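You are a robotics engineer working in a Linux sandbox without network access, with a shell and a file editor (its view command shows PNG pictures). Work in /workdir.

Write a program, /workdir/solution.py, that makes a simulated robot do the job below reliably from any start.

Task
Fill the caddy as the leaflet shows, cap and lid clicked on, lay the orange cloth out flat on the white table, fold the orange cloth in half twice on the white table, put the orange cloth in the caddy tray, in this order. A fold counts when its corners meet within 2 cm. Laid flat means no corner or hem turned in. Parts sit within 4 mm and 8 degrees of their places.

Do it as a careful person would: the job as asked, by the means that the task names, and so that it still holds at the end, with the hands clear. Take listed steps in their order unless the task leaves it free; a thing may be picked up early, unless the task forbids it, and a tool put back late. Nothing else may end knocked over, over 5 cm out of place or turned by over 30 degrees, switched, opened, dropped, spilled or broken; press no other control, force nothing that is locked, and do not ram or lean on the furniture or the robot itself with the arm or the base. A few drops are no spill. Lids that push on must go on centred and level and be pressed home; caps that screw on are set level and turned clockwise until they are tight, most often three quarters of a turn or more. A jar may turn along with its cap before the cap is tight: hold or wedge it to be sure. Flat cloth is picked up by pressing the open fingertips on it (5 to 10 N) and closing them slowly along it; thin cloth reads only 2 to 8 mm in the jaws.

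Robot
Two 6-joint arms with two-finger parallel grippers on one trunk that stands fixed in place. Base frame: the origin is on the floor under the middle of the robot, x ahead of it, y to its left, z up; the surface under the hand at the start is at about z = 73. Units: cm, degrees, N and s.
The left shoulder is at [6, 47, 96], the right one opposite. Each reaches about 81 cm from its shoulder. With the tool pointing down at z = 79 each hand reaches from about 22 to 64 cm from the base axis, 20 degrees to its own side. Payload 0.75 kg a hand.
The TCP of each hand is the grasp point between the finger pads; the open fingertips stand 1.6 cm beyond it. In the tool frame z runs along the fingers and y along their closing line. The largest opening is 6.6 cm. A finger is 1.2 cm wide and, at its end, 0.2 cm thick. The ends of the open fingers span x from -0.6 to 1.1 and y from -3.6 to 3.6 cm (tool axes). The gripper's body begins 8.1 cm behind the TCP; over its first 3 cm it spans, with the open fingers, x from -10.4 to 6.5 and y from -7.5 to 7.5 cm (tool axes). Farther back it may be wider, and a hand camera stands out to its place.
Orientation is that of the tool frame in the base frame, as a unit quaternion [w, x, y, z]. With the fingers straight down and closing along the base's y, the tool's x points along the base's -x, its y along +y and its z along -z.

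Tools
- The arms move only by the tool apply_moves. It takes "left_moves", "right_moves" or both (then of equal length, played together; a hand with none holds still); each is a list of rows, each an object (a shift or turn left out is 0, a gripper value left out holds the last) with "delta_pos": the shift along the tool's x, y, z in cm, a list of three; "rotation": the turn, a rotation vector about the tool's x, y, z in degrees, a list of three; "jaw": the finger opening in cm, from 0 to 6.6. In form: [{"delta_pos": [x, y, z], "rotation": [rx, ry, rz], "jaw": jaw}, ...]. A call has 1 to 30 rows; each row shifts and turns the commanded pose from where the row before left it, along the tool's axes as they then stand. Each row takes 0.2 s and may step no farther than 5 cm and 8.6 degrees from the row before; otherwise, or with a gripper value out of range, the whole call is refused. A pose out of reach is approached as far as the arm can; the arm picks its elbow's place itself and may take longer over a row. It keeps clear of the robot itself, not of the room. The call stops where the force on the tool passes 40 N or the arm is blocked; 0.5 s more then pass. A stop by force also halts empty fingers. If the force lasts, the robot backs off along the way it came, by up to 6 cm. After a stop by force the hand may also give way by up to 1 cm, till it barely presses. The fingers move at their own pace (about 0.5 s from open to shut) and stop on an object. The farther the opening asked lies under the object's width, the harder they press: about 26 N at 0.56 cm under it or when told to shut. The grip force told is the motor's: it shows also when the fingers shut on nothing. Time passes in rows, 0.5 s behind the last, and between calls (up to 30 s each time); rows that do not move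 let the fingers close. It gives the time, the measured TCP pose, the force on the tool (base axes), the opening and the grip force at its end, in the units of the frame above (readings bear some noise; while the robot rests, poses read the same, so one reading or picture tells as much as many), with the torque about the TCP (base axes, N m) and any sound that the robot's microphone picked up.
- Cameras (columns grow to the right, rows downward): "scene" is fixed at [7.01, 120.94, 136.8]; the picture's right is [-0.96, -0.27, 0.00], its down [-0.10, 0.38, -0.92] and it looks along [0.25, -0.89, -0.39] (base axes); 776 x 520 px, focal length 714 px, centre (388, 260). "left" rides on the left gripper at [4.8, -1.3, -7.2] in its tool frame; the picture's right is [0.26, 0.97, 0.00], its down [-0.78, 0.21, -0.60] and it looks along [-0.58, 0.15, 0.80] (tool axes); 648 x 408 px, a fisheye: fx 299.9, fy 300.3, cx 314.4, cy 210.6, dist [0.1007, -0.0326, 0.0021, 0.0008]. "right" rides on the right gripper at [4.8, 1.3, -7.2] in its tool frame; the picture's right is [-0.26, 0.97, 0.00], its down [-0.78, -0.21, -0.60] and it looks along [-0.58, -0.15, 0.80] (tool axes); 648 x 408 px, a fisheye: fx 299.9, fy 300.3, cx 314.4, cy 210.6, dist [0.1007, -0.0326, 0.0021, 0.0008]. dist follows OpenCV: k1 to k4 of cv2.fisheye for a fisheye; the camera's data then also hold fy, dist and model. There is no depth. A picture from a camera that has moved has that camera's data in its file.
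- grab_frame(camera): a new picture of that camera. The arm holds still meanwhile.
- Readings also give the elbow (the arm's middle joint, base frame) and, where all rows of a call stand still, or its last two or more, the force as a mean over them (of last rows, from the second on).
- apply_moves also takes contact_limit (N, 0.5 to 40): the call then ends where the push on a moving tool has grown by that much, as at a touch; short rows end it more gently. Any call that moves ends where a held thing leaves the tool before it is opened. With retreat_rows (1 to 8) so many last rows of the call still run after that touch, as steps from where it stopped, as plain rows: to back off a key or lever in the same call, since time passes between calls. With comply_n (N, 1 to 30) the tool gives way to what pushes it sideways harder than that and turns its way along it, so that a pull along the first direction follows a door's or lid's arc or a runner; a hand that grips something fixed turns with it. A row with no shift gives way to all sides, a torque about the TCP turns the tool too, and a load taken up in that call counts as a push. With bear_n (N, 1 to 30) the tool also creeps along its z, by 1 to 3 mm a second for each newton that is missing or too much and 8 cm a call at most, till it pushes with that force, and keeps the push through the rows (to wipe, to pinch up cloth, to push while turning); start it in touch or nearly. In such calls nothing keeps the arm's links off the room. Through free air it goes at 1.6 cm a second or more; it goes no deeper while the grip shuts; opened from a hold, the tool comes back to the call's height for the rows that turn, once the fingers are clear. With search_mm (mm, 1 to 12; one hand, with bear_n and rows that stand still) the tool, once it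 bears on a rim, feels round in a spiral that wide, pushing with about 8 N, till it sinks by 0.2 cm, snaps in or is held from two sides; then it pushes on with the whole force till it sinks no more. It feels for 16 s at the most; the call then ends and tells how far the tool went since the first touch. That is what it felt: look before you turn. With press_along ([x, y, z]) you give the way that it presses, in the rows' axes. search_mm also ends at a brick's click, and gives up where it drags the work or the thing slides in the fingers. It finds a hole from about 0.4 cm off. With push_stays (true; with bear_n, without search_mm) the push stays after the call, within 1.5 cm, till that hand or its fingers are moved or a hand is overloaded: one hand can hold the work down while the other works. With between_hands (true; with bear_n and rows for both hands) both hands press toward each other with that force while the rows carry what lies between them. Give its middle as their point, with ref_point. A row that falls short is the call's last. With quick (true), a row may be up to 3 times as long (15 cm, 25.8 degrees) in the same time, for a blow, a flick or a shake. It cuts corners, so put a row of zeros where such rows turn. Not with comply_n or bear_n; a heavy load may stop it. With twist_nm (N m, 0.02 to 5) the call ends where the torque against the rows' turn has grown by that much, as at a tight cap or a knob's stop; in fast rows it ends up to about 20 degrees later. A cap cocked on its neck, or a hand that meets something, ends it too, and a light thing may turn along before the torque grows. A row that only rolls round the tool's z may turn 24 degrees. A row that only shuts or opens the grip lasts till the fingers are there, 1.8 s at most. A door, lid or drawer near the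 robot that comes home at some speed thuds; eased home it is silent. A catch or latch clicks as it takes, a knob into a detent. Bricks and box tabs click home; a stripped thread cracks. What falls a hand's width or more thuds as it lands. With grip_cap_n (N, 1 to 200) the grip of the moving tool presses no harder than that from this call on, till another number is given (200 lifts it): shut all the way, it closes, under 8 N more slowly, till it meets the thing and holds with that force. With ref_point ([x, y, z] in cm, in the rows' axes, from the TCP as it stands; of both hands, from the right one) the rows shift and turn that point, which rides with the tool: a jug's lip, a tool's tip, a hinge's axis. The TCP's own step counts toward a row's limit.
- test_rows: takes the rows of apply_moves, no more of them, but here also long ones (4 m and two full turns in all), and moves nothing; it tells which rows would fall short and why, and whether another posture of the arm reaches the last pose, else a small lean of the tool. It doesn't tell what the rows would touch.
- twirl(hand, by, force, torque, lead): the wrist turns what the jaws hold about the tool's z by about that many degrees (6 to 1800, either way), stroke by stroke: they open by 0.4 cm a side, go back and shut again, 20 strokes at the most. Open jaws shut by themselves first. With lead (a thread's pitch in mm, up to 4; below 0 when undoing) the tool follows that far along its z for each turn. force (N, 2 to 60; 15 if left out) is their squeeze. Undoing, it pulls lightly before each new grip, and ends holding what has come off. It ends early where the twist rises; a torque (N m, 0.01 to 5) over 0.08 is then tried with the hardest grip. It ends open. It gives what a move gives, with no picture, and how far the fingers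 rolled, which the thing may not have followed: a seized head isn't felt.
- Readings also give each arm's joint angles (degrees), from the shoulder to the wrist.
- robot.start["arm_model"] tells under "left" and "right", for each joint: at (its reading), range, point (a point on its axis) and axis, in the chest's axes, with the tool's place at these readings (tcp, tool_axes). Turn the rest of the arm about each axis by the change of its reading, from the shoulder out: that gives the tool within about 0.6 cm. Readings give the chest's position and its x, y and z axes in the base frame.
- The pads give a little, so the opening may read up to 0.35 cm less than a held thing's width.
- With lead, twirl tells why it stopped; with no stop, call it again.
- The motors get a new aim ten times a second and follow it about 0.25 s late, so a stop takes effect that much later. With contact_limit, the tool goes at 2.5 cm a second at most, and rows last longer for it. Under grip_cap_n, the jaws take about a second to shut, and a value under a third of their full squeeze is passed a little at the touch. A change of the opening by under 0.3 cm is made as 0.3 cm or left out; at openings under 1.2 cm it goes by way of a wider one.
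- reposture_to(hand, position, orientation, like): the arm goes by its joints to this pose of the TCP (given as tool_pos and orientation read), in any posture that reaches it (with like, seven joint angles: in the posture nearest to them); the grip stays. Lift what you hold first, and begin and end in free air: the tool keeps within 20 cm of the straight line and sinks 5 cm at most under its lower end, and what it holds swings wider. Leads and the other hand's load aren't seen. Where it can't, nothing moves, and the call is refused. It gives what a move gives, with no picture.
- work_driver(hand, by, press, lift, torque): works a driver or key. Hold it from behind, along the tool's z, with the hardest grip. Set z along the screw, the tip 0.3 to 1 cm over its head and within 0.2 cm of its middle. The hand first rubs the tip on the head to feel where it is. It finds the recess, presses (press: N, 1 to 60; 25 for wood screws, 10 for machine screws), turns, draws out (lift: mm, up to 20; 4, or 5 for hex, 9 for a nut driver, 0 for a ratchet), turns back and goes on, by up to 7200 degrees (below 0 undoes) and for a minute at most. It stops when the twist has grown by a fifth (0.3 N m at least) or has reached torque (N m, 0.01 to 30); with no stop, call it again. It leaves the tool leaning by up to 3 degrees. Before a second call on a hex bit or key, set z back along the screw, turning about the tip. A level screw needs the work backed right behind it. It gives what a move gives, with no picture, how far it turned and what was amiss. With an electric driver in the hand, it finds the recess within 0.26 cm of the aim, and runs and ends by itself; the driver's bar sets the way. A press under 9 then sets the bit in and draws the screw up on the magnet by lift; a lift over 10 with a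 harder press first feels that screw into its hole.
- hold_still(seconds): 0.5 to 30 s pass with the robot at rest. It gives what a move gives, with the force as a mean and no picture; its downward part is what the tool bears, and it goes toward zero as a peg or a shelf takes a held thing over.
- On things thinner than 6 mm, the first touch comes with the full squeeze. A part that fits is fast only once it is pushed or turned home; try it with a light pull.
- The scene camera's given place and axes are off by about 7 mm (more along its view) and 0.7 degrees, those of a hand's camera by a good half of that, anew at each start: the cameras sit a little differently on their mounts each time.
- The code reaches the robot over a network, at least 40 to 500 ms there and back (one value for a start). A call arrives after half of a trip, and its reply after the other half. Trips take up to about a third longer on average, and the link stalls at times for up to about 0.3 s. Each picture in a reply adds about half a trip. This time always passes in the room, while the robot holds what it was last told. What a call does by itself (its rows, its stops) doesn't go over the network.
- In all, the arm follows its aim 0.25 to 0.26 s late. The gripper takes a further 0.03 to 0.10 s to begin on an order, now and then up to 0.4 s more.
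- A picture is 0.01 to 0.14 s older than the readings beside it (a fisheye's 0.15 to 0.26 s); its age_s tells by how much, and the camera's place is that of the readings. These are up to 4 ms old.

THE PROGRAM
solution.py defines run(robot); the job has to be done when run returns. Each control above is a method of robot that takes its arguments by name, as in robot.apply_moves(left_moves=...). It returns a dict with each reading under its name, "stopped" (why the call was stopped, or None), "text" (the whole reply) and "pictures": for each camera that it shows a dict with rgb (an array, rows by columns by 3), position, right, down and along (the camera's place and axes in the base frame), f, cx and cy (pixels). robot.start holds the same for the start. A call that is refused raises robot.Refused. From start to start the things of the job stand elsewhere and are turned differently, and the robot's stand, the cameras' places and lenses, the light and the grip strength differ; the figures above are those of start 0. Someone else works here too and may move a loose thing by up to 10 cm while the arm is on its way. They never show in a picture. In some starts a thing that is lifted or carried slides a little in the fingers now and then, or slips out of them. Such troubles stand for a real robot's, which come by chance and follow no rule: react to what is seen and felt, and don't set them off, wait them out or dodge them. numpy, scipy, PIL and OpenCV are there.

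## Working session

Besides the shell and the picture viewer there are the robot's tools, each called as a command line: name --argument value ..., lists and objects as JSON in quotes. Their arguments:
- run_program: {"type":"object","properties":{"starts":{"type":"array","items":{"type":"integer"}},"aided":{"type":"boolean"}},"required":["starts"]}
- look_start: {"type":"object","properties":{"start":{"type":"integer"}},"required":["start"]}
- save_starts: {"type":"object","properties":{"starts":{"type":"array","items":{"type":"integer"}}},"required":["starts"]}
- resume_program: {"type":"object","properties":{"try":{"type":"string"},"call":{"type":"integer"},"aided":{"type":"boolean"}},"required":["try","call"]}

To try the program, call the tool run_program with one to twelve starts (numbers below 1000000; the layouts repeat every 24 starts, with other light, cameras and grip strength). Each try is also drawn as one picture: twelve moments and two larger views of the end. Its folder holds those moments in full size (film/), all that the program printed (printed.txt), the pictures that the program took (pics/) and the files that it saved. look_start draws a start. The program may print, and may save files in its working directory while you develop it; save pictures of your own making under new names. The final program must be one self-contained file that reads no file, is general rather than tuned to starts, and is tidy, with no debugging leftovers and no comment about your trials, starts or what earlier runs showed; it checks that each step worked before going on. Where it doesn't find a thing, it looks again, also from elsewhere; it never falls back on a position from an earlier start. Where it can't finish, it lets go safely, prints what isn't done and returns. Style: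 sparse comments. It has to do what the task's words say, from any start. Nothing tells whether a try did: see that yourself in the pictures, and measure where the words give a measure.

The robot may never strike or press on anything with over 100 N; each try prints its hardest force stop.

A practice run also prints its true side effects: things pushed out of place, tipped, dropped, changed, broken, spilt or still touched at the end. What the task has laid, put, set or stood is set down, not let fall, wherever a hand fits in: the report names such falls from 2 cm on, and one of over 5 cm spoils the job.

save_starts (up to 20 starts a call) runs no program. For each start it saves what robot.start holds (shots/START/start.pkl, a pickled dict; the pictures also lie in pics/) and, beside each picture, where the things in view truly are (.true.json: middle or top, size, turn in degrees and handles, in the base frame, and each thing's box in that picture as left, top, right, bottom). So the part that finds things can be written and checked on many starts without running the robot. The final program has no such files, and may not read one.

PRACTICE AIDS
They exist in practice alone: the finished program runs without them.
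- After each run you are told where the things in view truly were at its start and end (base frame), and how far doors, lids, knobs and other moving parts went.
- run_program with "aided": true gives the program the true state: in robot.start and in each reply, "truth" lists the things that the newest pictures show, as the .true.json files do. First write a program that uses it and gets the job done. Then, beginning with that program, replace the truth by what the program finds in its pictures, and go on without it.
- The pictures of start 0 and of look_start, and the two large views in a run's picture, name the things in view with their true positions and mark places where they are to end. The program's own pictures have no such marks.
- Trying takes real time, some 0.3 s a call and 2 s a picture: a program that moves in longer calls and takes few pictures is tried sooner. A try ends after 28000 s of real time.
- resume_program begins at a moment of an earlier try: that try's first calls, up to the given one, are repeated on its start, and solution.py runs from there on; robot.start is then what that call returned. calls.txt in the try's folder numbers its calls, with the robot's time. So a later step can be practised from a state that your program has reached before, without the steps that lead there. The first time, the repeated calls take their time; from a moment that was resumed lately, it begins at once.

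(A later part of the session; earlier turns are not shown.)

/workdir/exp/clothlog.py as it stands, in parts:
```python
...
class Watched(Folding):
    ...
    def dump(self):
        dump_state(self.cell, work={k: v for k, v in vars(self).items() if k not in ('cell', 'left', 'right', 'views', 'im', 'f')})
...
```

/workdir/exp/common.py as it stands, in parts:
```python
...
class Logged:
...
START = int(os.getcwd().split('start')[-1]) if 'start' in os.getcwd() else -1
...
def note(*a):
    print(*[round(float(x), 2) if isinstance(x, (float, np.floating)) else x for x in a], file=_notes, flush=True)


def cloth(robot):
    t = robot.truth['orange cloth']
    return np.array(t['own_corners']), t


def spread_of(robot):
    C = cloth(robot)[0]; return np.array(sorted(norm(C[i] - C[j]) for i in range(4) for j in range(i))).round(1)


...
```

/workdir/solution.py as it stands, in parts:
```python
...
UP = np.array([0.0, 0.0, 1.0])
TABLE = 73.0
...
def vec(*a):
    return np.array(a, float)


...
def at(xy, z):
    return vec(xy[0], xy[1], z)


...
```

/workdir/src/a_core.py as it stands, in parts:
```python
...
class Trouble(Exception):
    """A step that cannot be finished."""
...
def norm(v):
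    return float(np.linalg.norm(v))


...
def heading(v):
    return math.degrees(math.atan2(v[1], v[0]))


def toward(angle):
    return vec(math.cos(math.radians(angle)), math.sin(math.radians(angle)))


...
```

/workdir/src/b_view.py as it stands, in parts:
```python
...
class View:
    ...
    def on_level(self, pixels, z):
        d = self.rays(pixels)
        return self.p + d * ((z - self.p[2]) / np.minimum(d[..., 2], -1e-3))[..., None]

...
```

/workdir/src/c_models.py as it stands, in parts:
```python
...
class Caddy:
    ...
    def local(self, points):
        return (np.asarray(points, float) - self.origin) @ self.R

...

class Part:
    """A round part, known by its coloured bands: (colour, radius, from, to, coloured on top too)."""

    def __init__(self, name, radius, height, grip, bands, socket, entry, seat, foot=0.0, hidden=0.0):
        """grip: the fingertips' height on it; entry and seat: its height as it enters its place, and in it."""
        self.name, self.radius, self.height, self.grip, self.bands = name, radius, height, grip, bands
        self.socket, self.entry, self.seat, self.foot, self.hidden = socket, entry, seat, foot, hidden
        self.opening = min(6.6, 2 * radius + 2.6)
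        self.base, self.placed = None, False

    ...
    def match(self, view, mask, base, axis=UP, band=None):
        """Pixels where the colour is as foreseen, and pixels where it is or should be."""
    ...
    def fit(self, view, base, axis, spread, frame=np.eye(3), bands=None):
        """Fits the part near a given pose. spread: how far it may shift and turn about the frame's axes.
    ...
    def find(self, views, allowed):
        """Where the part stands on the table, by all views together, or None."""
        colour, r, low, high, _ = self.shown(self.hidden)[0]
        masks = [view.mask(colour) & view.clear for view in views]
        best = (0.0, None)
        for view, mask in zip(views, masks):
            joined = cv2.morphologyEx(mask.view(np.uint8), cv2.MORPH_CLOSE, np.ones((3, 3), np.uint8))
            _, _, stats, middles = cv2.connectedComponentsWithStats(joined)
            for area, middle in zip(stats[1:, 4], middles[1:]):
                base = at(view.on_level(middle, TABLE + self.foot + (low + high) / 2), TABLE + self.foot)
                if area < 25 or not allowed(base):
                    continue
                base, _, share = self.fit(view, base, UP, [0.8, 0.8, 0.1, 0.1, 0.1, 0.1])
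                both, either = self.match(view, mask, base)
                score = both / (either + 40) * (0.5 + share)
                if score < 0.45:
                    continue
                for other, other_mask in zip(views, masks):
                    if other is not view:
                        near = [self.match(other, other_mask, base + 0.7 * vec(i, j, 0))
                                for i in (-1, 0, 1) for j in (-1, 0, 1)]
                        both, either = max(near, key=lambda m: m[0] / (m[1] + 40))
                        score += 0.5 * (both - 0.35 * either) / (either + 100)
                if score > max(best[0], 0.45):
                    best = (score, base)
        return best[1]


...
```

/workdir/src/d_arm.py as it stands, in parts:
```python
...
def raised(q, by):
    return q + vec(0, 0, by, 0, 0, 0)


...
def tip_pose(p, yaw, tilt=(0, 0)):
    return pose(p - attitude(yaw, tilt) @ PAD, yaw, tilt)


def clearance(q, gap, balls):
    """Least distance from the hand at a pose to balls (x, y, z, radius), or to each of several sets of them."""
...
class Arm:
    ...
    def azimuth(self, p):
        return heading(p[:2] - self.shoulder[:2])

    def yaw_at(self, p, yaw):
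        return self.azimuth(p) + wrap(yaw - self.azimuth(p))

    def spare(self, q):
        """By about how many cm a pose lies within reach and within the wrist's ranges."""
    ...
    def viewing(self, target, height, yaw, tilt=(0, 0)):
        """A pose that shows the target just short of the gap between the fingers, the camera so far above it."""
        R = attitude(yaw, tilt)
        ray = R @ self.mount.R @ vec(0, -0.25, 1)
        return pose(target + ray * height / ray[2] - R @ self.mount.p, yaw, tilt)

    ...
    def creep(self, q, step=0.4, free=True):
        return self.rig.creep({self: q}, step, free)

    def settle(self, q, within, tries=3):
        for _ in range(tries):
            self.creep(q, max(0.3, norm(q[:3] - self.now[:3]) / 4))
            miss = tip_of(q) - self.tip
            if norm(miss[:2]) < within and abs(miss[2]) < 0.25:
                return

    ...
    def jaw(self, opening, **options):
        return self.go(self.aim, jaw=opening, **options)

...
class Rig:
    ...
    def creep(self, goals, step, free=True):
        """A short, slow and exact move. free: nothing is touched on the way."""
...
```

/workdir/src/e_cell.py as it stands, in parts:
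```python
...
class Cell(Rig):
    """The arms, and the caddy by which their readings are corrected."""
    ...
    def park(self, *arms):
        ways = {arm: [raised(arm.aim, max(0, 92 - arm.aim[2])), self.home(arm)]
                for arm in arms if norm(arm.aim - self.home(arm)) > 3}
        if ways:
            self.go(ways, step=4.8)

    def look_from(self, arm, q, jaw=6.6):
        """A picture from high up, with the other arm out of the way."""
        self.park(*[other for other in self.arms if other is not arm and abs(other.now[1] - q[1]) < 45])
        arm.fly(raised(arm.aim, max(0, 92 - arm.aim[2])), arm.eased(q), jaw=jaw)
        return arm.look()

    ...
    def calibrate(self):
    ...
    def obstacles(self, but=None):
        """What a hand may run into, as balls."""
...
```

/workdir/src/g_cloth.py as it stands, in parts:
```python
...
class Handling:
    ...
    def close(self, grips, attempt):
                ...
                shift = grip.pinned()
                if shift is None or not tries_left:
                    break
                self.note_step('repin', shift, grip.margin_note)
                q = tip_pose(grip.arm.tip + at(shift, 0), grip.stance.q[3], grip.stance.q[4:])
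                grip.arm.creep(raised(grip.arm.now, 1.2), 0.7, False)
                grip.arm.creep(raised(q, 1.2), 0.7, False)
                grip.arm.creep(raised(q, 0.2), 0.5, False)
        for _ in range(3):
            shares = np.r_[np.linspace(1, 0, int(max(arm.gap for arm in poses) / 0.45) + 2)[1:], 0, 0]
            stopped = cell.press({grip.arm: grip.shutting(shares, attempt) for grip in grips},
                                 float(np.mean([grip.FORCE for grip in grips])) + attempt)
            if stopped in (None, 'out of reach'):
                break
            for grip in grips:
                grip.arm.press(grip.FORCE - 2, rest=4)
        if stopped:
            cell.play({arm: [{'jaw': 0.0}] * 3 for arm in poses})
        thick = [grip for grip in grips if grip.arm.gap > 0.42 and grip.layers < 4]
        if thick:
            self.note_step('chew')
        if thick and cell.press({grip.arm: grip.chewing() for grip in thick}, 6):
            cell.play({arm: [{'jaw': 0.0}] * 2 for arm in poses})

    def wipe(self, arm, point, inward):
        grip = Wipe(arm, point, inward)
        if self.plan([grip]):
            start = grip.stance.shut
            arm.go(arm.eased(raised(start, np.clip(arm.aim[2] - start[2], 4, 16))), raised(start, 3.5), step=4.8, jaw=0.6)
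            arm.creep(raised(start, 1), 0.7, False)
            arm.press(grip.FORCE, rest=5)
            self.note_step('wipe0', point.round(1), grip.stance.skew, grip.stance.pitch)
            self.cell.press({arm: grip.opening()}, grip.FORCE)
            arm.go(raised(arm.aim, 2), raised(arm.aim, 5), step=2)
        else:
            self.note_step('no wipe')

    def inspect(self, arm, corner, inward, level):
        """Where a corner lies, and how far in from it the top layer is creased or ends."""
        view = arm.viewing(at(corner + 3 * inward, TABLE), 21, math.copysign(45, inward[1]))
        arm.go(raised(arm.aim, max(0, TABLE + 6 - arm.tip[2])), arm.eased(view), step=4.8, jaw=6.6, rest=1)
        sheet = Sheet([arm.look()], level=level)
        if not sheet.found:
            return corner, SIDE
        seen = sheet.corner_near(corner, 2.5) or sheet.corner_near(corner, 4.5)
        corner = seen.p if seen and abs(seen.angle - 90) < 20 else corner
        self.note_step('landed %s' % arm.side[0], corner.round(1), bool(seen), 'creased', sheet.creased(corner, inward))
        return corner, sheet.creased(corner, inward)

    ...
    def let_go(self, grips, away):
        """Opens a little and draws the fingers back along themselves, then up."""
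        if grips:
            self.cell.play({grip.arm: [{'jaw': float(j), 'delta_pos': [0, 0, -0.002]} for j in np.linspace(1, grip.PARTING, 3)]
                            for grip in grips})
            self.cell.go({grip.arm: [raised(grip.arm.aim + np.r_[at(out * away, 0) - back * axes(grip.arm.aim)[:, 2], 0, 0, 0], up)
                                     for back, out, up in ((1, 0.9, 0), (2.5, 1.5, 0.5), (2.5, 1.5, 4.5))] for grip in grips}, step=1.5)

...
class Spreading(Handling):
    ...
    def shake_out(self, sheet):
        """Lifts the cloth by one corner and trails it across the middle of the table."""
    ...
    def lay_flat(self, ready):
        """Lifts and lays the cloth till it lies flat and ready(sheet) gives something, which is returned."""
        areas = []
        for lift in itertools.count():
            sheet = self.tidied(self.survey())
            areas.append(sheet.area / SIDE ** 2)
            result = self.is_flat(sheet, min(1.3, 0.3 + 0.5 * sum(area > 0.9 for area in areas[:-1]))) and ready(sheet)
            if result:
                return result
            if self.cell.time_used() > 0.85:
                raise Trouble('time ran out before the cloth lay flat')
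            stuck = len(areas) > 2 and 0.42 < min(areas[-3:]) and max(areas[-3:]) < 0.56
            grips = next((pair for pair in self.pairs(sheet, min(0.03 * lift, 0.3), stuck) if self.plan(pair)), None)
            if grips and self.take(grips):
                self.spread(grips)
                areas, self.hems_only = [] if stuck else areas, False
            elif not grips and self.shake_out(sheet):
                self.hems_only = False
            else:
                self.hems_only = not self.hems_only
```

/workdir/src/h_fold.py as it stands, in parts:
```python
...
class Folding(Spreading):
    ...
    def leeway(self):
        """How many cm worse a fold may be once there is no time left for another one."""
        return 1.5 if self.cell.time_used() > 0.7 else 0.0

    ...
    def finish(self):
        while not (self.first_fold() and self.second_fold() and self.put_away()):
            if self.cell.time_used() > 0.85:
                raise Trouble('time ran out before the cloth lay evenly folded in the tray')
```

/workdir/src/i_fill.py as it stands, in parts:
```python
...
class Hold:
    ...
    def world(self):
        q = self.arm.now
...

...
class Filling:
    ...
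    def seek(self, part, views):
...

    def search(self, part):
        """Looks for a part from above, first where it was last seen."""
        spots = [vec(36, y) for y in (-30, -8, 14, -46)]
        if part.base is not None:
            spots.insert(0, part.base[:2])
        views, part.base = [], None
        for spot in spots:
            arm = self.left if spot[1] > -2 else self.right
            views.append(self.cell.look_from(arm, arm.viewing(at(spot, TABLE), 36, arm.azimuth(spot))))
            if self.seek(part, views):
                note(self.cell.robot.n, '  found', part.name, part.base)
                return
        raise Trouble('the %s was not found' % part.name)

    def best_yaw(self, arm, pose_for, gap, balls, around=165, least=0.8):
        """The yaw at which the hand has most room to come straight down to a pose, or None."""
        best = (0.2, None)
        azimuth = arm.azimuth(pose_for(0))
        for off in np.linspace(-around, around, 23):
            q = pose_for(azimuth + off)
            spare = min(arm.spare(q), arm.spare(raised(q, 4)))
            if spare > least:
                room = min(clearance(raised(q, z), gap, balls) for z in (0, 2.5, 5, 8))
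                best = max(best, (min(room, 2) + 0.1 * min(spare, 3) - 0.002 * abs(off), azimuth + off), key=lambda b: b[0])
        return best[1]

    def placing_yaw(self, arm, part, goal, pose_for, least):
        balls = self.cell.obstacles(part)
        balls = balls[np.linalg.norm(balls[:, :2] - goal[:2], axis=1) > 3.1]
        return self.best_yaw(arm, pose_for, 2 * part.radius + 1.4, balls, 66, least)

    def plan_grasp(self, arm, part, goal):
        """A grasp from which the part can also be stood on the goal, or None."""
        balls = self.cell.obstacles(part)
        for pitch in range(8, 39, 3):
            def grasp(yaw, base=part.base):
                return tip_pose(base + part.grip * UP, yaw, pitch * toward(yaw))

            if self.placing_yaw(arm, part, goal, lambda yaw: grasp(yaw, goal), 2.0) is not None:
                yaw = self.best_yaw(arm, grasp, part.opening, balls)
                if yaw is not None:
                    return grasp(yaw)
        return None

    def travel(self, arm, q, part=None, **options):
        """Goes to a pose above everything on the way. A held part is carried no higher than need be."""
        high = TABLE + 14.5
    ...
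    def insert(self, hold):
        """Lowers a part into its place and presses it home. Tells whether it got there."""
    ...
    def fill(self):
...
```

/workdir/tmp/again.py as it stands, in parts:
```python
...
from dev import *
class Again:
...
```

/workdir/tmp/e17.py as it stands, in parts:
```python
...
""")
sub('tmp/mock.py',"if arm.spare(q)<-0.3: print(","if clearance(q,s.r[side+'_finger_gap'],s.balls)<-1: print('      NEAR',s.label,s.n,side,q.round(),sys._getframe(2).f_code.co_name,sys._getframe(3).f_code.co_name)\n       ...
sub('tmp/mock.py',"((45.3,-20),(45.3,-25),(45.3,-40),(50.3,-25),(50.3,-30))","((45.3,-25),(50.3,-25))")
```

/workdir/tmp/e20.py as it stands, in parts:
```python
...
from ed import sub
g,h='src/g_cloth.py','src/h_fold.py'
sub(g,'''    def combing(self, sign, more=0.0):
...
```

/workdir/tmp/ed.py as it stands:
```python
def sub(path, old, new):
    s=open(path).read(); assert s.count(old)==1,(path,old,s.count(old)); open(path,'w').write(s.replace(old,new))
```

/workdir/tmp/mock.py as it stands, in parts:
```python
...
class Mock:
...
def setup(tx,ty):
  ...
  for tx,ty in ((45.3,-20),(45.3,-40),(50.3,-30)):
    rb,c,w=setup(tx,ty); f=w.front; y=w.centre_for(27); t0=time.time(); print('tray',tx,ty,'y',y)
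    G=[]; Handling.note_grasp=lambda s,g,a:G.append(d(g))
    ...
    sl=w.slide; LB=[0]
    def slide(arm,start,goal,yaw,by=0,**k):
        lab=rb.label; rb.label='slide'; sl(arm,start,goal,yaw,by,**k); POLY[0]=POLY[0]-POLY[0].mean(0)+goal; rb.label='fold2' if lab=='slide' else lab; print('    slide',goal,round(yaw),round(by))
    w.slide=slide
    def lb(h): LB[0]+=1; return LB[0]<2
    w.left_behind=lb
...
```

```bash
cd /workdir && cat > tmp/e21.py <<'E'
import sys; sys.path.insert(0,'tmp')
from ed import sub
g,h,i,c='src/g_cloth.py','src/h_fold.py','src/i_fill.py','src/c_models.py'
sub(g,'''        areas = []
        for lift in itertools.count():
''','''        areas, misses = [], 0
        for lift in itertools.count():
''')
sub(g,'''                raise Trouble('time ran out before the cloth lay flat')
''','''                raise Trouble('time ran out before the cloth lay flat')
            if misses > 9:
                raise Trouble('the cloth could not be taken up')
''')
sub(g,'''                areas, self.hems_only = [] if stuck else areas, False
            elif not grips and self.shake_out(sheet):
                self.hems_only = False
            else:
                self.hems_only = not self.hems_only''','''                areas, misses = [] if stuck else areas, 0
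            elif (not grips or misses > 3) and self.shake_out(sheet):
                misses = 0
            else:
                misses += 1
            self.hems_only = misses % 2 == 1''')
sub(h,'''evenly folded in the tray')''','''evenly folded in the tray')
        if self.leeway():
            print('Time ran short: the cloth is in the tray, but its corners may lie over 2 cm apart.')''')
sub(c,'''        for view, mask in zip(views, masks):
            joined = cv2.morphologyEx(mask.view(np.uint8), cv2.MORPH_CLOSE, np.ones((3, 3), np.uint8))
            _, _, stats, middles = cv2.connectedComponentsWithStats(joined)
            for area, middle in zip(stats[1:, 4], middles[1:]):
                base = at(view.on_level(middle, TABLE + self.foot + (low + high) / 2), TABLE + self.foot)
                if area < 25 or not allowed(base):
''','''        for view, mask in zip(views, masks):
            for middle in blobs(mask, 3):
                base = at(view.on_level(middle, TABLE + self.foot + (low + high) / 2), TABLE + self.foot)
                if not allowed(base):
''')
sub(c,'''class Part:
''','''def blobs(mask, joined):
    """The middles of a mask's patches, once gaps of so many pixels are closed."""
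    mask = cv2.morphologyEx(mask.view(np.uint8), cv2.MORPH_CLOSE, np.ones((joined, joined), np.uint8))
    _, _, stats, middles = cv2.connectedComponentsWithStats(mask)
    return middles[1:][stats[1:, 4] >= 25]


class Part:
''')
sub(c,'''        return best[1]


def make_parts''','''        return best[1]

    def find_lying(self, views, allowed):
        """The middle of the part's last band and its axis, either way round, if it lies on its side; else None."""
        band, best = self.bands[-1], (0.5, None)
        colour, r, half = band[0], band[1], (band[2] + band[3]) / 2
        for view in views:
            mask = view.mask(colour) & view.clear

            def overlap(base, axis):
                both, either = self.match(view, mask, base, axis, band)
                return both / (either + 40)

            for middle in filter(allowed, view.on_level(blobs(mask, 7), TABLE + r)):
                axis = max((at(toward(a), 0) for a in range(0, 180, 15)), key=lambda axis: overlap(middle - half * axis, axis))
                base, axis, share = self.fit(view, middle - half * axis, axis, [0.8, 0.8, 0.1, 0.1, 0.1, 12], bands=[band])
                note('   lying', middle, base + half * axis, heading(axis), overlap(base, axis), share)
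                best = max(best, (overlap(base, axis) * (0.4 + share), (base + half * axis, axis)), key=lambda option: option[0])
        return best[1]


def make_parts''')
sub(i,'''        spots = [vec(36, y) for y in (-30, -8, 14, -46)]
        if part.base is not None:
            spots.insert(0, part.base[:2])
        views, part.base = [], None
        for spot in spots:
            arm = self.left if spot[1] > -2 else self.right
            views.append(self.cell.look_from(arm, arm.viewing(at(spot, TABLE), 36, arm.azimuth(spot))))
            if self.seek(part, views):
                note(self.cell.robot.n, '  found', part.name, part.base)
                return
        raise Trouble('the %s was not found' % part.name)
''','''        for _ in range(3):
            spots = [vec(36, y) for y in (-30, -8, 14, -46)]
            if part.base is not None:
                spots.insert(0, part.base[:2])
            views, part.base = [], None
            for spot in spots:
                arm = self.left if spot[1] > -2 else self.right
                views.append(self.cell.look_from(arm, arm.viewing(at(spot, TABLE), 36, arm.azimuth(spot))))
                if self.seek(part, views):
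                    note(self.cell.robot.n, '  found', part.name, part.base)
                    return
            if part.name != 'tin' or not self.stand_up(part, views):
                break
        raise Trouble('the %s was not found standing' % part.name)

    def sight_lying(self, tin, views):
        """The middle of the toppled tin and the way to its open end, or None."""
        arm, found = self.right, tin.find_lying(views, self.on_table)
        if not found:
            return None
        middle, away = found[0], found[1] * np.sign(found[1][:2] @ toward(arm.azimuth(found[0])))
        view = self.cell.look_from(arm, arm.viewing(middle - 9 * away, 24, arm.yaw_at(middle, heading(away))))
        middle, axis = tin.find_lying([view], lambda p: norm(p - middle) < 4) or found
        away = axis * np.sign(axis @ away)
        both, either = tin.match(view, view.mask('yellow'), middle + 2.1 * away, -away)
        note('   open end', both, either)
        return middle, -away if both > 0.2 * either else away

    def stand_up(self, tin, views):
        """Sets the toppled tin down in the tray, near enough to upright to settle on its foot. Tells whether it tried."""
        arm, found, balls = self.right, self.sight_lying(tin, views), self.cell.obstacles(tin)
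        if not found:
            return False
        (middle, up), spot = found, self.cell.caddy.world([0, 0, 2.9])
        grasps = [(tip_pose(middle - 0.2 * up - 0.8 * UP, arm.yaw_at(middle, heading(way * up)), -lean * up[:2]), way * (65 - lean))
                  for lean in (32, 22) for way in (1, -1)]
        for q, pitch in sorted(grasps, key=lambda grasp: -min(clearance(grasp[0], 6.2, balls), 1) - 0.01 * grasp[1]):
            yaw = self.best_yaw(arm, lambda yaw: tip_pose(spot, yaw, pitch * toward(yaw)), 6.2, balls)
            if yaw is not None and arm.spare(q) > 0.5 and clearance(q, 6.2, balls) > -0.3:
                note(self.cell.robot.n, '   stand up', middle, up, q, pitch, yaw)
                self.travel(arm, raised(q, 5), jaw=6.2)
                arm.settle(q, 0.3, 2)
                arm.jaw(0, rest=2)
                arm.creep(raised(arm.now, 3.5), 1.0, False)
                goal = tip_pose(spot, yaw, pitch * toward(yaw))
                self.travel(arm, raised(goal, 3), tin)
                arm.settle(goal, 1, 1)
                self.let_go(arm, tin)
                tin.base = at(spot, TABLE)
                return True
        return False
''')
E
python tmp/e21.py && cat mk.sh tmp/dev.py && cat > exp/g2.py <<'E'

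TIME_ALLOWED = 4500


class Split(Watched):
    def first_fold(self):
        self.tries = getattr(self, 'tries', 0) + 1
        self.COMB = (START + self.tries) % 2 == 0
        note('ATTEMPT', self.tries, 'comb' if self.COMB else 'draw')
        return super().first_fold()


def run(robot):
    robot = Logged(robot)
    import traceback
    try:
        c = Cell(robot)
        c.calibrate()
        sh, x = c.fit_note
        note('caddy', c.caddy.origin[:2], c.caddy.yaw, sh, x[3:15].round(1), np.abs(x[15:]).max())
        try:
            Filling(c).fill(); note(robot.n, 'FILLED', round(time.time() - robot.t0))
        except Exception:
            note(traceback.format_exc()); c.right.jaw(6.6); c.park(*c.arms)
        w = Split(c); w.PICS = ('down', 'released')
        w.finish()
        note('END', c.caddy.local(cloth(robot)[0]).ravel(), spread_of(robot), round(time.time() - robot.t0))
    except Exception:
        note(traceback.format_exc()[-700:])
E
./mk.sh src/[a-i]_*.py exp/common.py exp/clothlog.py exp/g2.py && cat > tmp/t204.py <<'E'
from again import *
import dev
rb=Again('runs/062_start204'); c=Cell(rb); c.calibrate(); F=Filling(c)
def stub(tin,views):
    print(tin.find_lying(views,F.on_table))
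    for v in views: print(v.p.round(), tin.find_lying([v],F.on_table))
    pickle.dump((c.caddy.origin,c.caddy.yaw),open('tmp/cad204.pkl','wb'))
    arm=c.right; tin_=tin
    mid,ax=tin.find_lying(views,F.on_table); balls=c.obstacles(tin); spot=c.caddy.world([0,0,2.9])
    for v in views:
        for s in (1,-1): print('   yellow',s,tin.match(v,v.mask('yellow'),mid+2.1*s*ax,-s*ax), round(float((v.p-mid)@ax*s),1))
    for up in (ax,-ax):
      for lean in (32,22):
        for way in (1,-1):
            q=tip_pose(mid-0.2*up-0.8*UP,arm.yaw_at(mid,heading(way*up)),-lean*up[:2]); pitch=way*(65-lean)
            print(up.round(1),lean,way,q.round(),round(arm.spare(q),1),round(clearance(q,6.2,balls),1),F.best_yaw(arm,lambda yaw:tip_pose(spot,yaw,pitch*toward(yaw)),6.2,balls))
    away=ax*np.sign(ax[:2]@toward(arm.azimuth(mid))); q=arm.viewing(mid-9*away,24,arm.yaw_at(mid,heading(away))); print(q,arm.spare(q))
    raise SystemExit
F.stand_up=stub; F.fill()
E
time python tmp/t204.py 2>&1 | tail -50
```

```text
#!/bin/bash
# usage: mk.sh file...  -> solution.py
cd /workdir; cat "$@" > solution.py; python3 -m py_compile solution.py && rm -rf __pycache__ && wc -l solution.py
import sys,glob,json,pickle,os
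sys.path.insert(0,'/workdir/tmp')
from mont import mont
for _f in sorted(glob.glob('/workdir/src/[a-z]_*.py')): exec(compile(open(_f).read(),_f,'exec'))
np.set_printoptions(precision=2,suppress=True,linewidth=170)
def pic(run,n,cam):
    c=json.load(open(f'{run}/pics/{n:03d}_{cam}.json')); c['rgb']=cv2.imread(f'{run}/pics/{n:03d}_{cam}.png')[:,:,::-1]; return c
def log(run):
    f=open(run+'/log.pkl','rb');o=[]
    while True:
        try:o.append(pickle.load(f))
        except Exception: return o
def shots(run,cam=None):
    """(n,cam,picture,last readings,truth) for each picture of a run"""
    files=sorted(glob.glob(run+'/pics/*.png'),key=lambda f:int(os.path.basename(f).split('_')[0]));o=[];last=None
    js=[(f,json.load(open(f[:-3]+'json'))) for f in files]; k=0
    for e in log(run):
        r=e[3]
        if 'left_tool_pos' in r: last=r
        for c,p in (r.get('pictures') or {}).items():
            m=[i for i,(f,j) in enumerate(js) if f.endswith(c+'.png') and np.allclose(j['position'],p['position']) and j['age_s']==p['age_s']]
            if not m: continue
            f=js.pop(m[0])[0]
            if cam and c!=cam: continue
            o.append((int(os.path.basename(f).split('_')[0]),c,dict(p,rgb=cv2.imread(f)[:,:,::-1]),last,{t['name']:t for t in r.get('truth',[])}))
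    return o
def canvas(v,sc=1.5,g=0.75):
    return cv2.resize(np.clip((v.rgb[:,:,::-1]/255.)**g*290,0,255).astype(np.uint8),None,fx=sc,fy=sc,interpolation=cv2.INTER_CUBIC)
def dots(im,px,sc=1.5,col=(0,255,0),r=1):
    for q in np.reshape(px,(-1,2)):
        if np.all(np.abs(q)<5000): cv2.circle(im,tuple(np.int32(((q+.5)*sc-.5)*16)),int(r*16),col,-1,cv2.LINE_AA,4)
def gn(res,x,its=3,c=1.0,nrob=None):
    x=np.array(x,float)
    for _ in range(its):
        r=res(x);J=np.column_stack([(res(x+1e-4*e)-r)/1e-4 for e in np.eye(len(x))]);d=np.zeros(len(x))
        for _ in range(6):
            m=r+J@d;w=1/(1+(m/c)**2)
            if nrob is not None:w[nrob:]=1
            H=J.T@(w[:,None]*J);d=-np.linalg.solve(H,J.T@(w*r))
        x=x+d
    return x,res(x),np.sqrt(np.diag(np.linalg.inv(H)))
def views_of(run, cams=('left','right'), aided_cal=True):
    """views of a run with the calibration redone from the true caddy"""
    class R0: pass
    L=log(run); rb=R0(); rb.start=L[0][3]; rig=Rig(rb); out=[]; done=set()
    for n,cam,p,r,T in shots(run):
        if cam not in cams: continue
        arm=getattr(rig,cam); arm.read(r); v=arm.placed(View(p)); v.n=n; v.cam=cam; v.T=T
        if cam not in done and 'caddy tray' in T and (cam=='right' or n>0):
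            t=T['caddy tray']; cad=Caddy(t['top'][:2],t['yaw']+90); b=v.R,v.p
            if cad.locate(v,v.tool_p,1.0,3.5,8)[0]>0.45: arm.correct(v); arm.shift*=0; done.add(cam)
            else: v.R,v.p=b
        out.append(v)
    return out
def plan_pic(v,x=(18,72),y=(-35,45),cell=0.2):
    g=np.stack(np.meshgrid(np.arange(x[1],x[0],-cell),np.arange(y[1],y[0],-cell),indexing='ij'),-1)
    px=v.pixels(np.dstack([g,np.full(g.shape[:2],73.2)]))
    im=sample(v.rgb/v.white*210,px)*(0.3+0.7*v.sees(px))[...,None]
    return np.ascontiguousarray(np.clip(im,0,255).astype(np.uint8)[:,:,::-1]), lambda p:np.stack([(y[1]-np.asarray(p)[...,1])/cell,(x[1]-np.asarray(p)[...,0])/cell],-1)
def resumed_views(run, state):
    """views of a resumed run, placed with the calibration in a state file"""
    st=pickle.load(open(state,'rb')); arms={}
    for side in ('left','right'):
        a=object.__new__(Arm); vars(a).update(st['arms'][side]); a.mount=object.__new__(Mount); vars(a.mount).update(st['mounts'][side]); arms[side]=a
    out=[]
    for n,cam,p,r,T in shots(run):
        if cam=='scene' or r is None: continue
        a=arms[cam]; a.read(r); v=a.placed(View(p)); v.n=n; v.cam=cam; v.T=T; v.gap=a.gap; out.append(v)
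    return out
2479 solution.py
Traceback (most recent call last):
  File "/workdir/tmp/t204.py", line 19, in <module>
    F.stand_up=stub; F.fill()
                     ~~~~~~^^
  File "/workdir/src/i_fill.py", line 360, in fill
    self.put(part)
    ~~~~~~~~^^^^^^
  File "/workdir/src/i_fill.py", line 343, in put
    hold = self.pick(self.right, part, q)
  File "/workdir/src/i_fill.py", line 160, in pick
    note(self.cell.robot.n, '  pick', arm.side, part.name, q.round(), 'seen', part.base - expected)
    ^^^^
NameError: name 'note' is not defined. Did you mean: 'None'?
real	0m5.484s
user	0m6.083s
sys	0m0.247s
```

```bash
cd /workdir && sed -i 's/^import dev$/import dev; dev.note=print/' tmp/t204.py && python tmp/t204.py 2>&1 | tail -50
```

```text
13   pick right tin [ 34. -35.  77. -37.   6.  -5.] seen [-0.17  0.14 -0.02]
     close 0.86 [ 0.05 -0.01 -0.  ] miss [ 0.06 -0.12 -0.3 ]
     gap 4.25 [ 0.61 -0.    3.74] [-0.14  0.   -0.99]
  bring tin yaw 21.712086430137298 pitch 8.052168094917752
21   LOST tin [ 40.31 -33.89  81.84]
   lying [ 36.31 -35.29  75.29] [ 36.07 -35.66  75.27] 47.53832720416184 0.5813609467455622 0.96875
   lying [ 36.41 -35.21  75.29] [ 36.11 -35.63  75.27] 47.52684311565393 0.5552 0.953125
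   lying [ 36.2  -35.71  75.29] [ 36.4  -35.54  75.27] 47.912326032874155 0.6154970760233918 0.890625
   lying [45.05 14.39 75.29] [45.14 14.61 75.29] 104.07027175414925 0.38253638253638256 0.265625
   lying [44.84 16.27 75.29] [44.6  16.06 75.28] 55.49227131683733 0.5261146496815287 0.265625
   lying [ 36.46 -34.96  75.29] [ 35.9  -35.63  75.27] 48.936277859499896 0.5166051660516605 0.8947368421052632
(array([ 36.07, -35.66,  75.27]), array([ 0.68,  0.74, -0.  ]))
   lying [ 36.31 -35.29  75.29] [ 36.07 -35.66  75.27] 47.53832720416184 0.5813609467455622 0.96875
[ 25. -36. 109.] (array([ 36.07, -35.66,  75.27]), array([ 0.68,  0.74, -0.  ]))
   lying [ 36.41 -35.21  75.29] [ 36.11 -35.63  75.27] 47.52684311565393 0.5552 0.953125
[ 22. -34. 109.] (array([ 36.11, -35.63,  75.27]), array([ 0.68,  0.74, -0.  ]))
   lying [ 36.2  -35.71  75.29] [ 36.4  -35.54  75.27] 47.912326032874155 0.6154970760233918 0.890625
   lying [45.05 14.39 75.29] [45.14 14.61 75.29] 104.07027175414925 0.38253638253638256 0.265625
[ 24. -17. 109.] (array([ 36.4 , -35.54,  75.27]), array([0.67, 0.74, 0.  ]))
   lying [44.84 16.27 75.29] [44.6  16.06 75.28] 55.49227131683733 0.5261146496815287 0.265625
[ 23.  22. 109.] None
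   lying [ 36.46 -34.96  75.29] [ 35.9  -35.63  75.27] 48.936277859499896 0.5166051660516605 0.8947368421052632
[ 21. -43. 109.] (array([ 35.9 , -35.63,  75.27]), array([ 0.66,  0.75, -0.  ]))
   lying [ 36.31 -35.29  75.29] [ 36.07 -35.66  75.27] 47.53832720416184 0.5813609467455622 0.96875
   lying [ 36.41 -35.21  75.29] [ 36.11 -35.63  75.27] 47.52684311565393 0.5552 0.953125
   lying [ 36.2  -35.71  75.29] [ 36.4  -35.54  75.27] 47.912326032874155 0.6154970760233918 0.890625
   lying [45.05 14.39 75.29] [45.14 14.61 75.29] 104.07027175414925 0.38253638253638256 0.265625
   lying [44.84 16.27 75.29] [44.6  16.06 75.28] 55.49227131683733 0.5261146496815287 0.265625
   lying [ 36.46 -34.96  75.29] [ 35.9  -35.63  75.27] 48.936277859499896 0.5166051660516605 0.8947368421052632
   yellow 1 (0, 187) -7.4
   yellow -1 (0, 259) 7.4
   yellow 1 (0, 193) -8.6
   yellow -1 (0, 248) 8.6
   yellow 1 (0, 188) 5.2
   yellow -1 (0, 120) -5.2
   yellow 1 (0, 0) 33.7
   yellow -1 (0, 0) -33.7
   yellow 1 (0, 349) -15.1
   yellow -1 (0, 237) 15.1
[ 0.7  0.7 -0. ] 32 1 [ 37. -35.  76.  48. -22. -24.] 11.8 0.8 71.26595988349831
[ 0.7  0.7 -0. ] 32 -1 [  36.  -35.   76. -132.  -22.  -24.] 1.4 1.0 -49.63337754685658
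[ 0.7  0.7 -0. ] 22 1 [ 37. -35.  76.  48. -15. -16.] 9.4 2.2 56.40194785795059
[ 0.7  0.7 -0. ] 22 -1 [  36.  -36.   76. -132.  -15.  -16.] 1.8 2.8 -64.72579320706264
[-0.7 -0.7  0. ] 32 1 [  35.  -36.   76. -132.   22.   24.] 2.3 1.7 71.26595988349831
[-0.7 -0.7  0. ] 32 -1 [ 36. -36.  76.  48.  22.  24.] 2.1 3.6 -49.63337754685658
[-0.7 -0.7  0. ] 22 1 [  36.  -36.   76. -132.   15.   16.] 0.2 3.5 56.40194785795059
[-0.7 -0.7  0. ] 22 -1 [ 36. -36.  76.  48.  15.  16.] 0.1 3.5 -64.72579320706264
[ 25.56 -45.09  92.11  47.54   0.     0.  ] 10.079844739275739
```

```bash
cd /workdir && python - <<'E'
import sys; sys.path.insert(0,'tmp')
from ed import sub
m='tmp/mock.py'
sub(m,"def slide(arm,start,goal,yaw,by=0,**k):","def slide(start,goal):")
sub(m,"sl(arm,start,goal,yaw,by,**k)","sl(start,goal)")
sub(m,"print('    slide',goal,round(yaw),round(by))","print('    slide',goal)")
sub(m,"    def lb(h):","    w.folded=lambda *a:True\n    def lb(h):")
sub(m,"rb,c,w=setup(tx,ty); f=w.front;","rb,c,w=setup(tx,ty); w.COMB=ty!=-40; f=w.front;")
E
python tmp/mock.py 1 2>&1 | tail -40
```

```text
tray 45.3 -20 y 9.5
   tri ['Pl y-46 s0 p0', 'Pr y58 s-75 p36'] [array([49., 36.]), array([30., 18.])] 46
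   flat True True ['Hl y-89 s0 p0', 'Hr y80 s-10 p28']
    True ['Hl y0 s0 p0', 'Hl y0 s0 p0']
    slide [35.  2.]
    True ['Fr y0 s0 p0']
    {'': [6.1, 9.0, 1.2, 9.0], 'survey': [1.1, 5.4, 15.0, 9.0], 'tri': [1.2, 2.4, 36.0, 2.3], 'fold1': [1.2, 0.1, 29.1, 1.3], 'slide': [1.3, 4.6, 48.5, 9.0], 'stow': [-0.1, 2.2, 28.7, 7.6]} 820 4
tray 45.3 -40 y 1.0
   tri ['Pl y46 s0 p0', 'Pr y46 s0 p0'] [array([30.,  1.]), array([ 49., -17.])] -46
   flat True True ['Hl y-89 s0 p4', 'Hr y90 s0 p20']
    slide [35.37  9.46]
      NEAR fold2 68 left [ 34.  20.  78.   0.   0. -48.] go creep
      NEAR fold2 68 left [ 35.  20.  77.   0.   0. -48.] go creep
      NEAR fold2 69 left [ 35.  20.  77.   0.   0. -48.] go turn_over
      NEAR fold2 69 left [ 35.  20.  76.   0.   0. -48.] go turn_over
      NEAR fold2 69 left [ 35.  20.  76.   0.   0. -48.] go turn_over
      NEAR fold2 70 left [ 35.  20.  76.   0.   0. -48.] go turn_over
      NEAR fold2 71 left [ 35.  19.  77.   1.   0. -48.] turn_over second_fold
      NEAR fold2 71 left [ 35.  19.  77.   1.   0. -48.] turn_over second_fold
      NEAR fold2 71 left [ 35.  19.  77.   1.   0. -48.] turn_over second_fold
      NEAR fold2 71 left [ 35.  19.  77.   1.   0. -48.] turn_over second_fold
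      NEAR fold2 71 left [ 35.  19.  77.   1.   0. -48.] turn_over second_fold
      NEAR fold2 71 left [ 35.  20.  78.   1.   0. -48.] turn_over second_fold
      NEAR fold2 71 left [ 35.  21.  78.   1.   0. -48.] turn_over second_fold
      NEAR fold2 71 left [ 35.  22.  78.   1.   0. -48.] turn_over second_fold
      NEAR fold2 71 left [ 35.  23.  78.   1.   0. -48.] turn_over second_fold
      NEAR fold2 71 left [ 35.  24.  78.   1.   0. -48.] turn_over second_fold
    True ['Hl y0 s0 p0', 'Hl y0 s0 p0']
    slide [35.  2.]
    True ['Fr y0 s0 p0']
    {'': [6.1, 9.0, 1.2, 9.0], 'survey': [0.8, 5.6, 17.9, 9.0], 'tri': [1.3, 3.5, 17.0, 3.1], 'fold1': [1.1, -0.7, 21.5, 1.3], 'slide': [4.0, 4.7, 12.5, 9.0], 'fold2': [1.2, -2.0, 48.3, 9.0], 'stow': [0.3, 2.3, 28.7, 7.6]} 911 4
tray 50.3 -30 y 1.0
   tri ['Pl y-46 s0 p0', 'Pr y-76 s-30 p-24'] [array([54., 26.]), array([35.,  8.])] 46
   flat True True ['Hl y-89 s0 p28', 'Hr y80 s-10 p24']
    slide [39.  11.5]
    True ['Hl y0 s0 p0', 'Hl y0 s0 p0']
    slide [39.3  2. ]
    True ['Fr y0 s0 p0']
    {'': [6.1, 9.0, 1.2, 9.0], 'survey': [0.7, 6.8, 7.5, 9.0], 'tri': [0.7, 1.7, 28.0, 4.0], 'fold1': [1.1, 2.7, 29.1, 1.6], 'slide': [1.4, 9.0, 12.0, 9.0], 'fold2': [0.3, 0.6, 48.2, 9.0], 'stow': [-0.1, 2.1, 28.7, 8.5]} 923 4
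```

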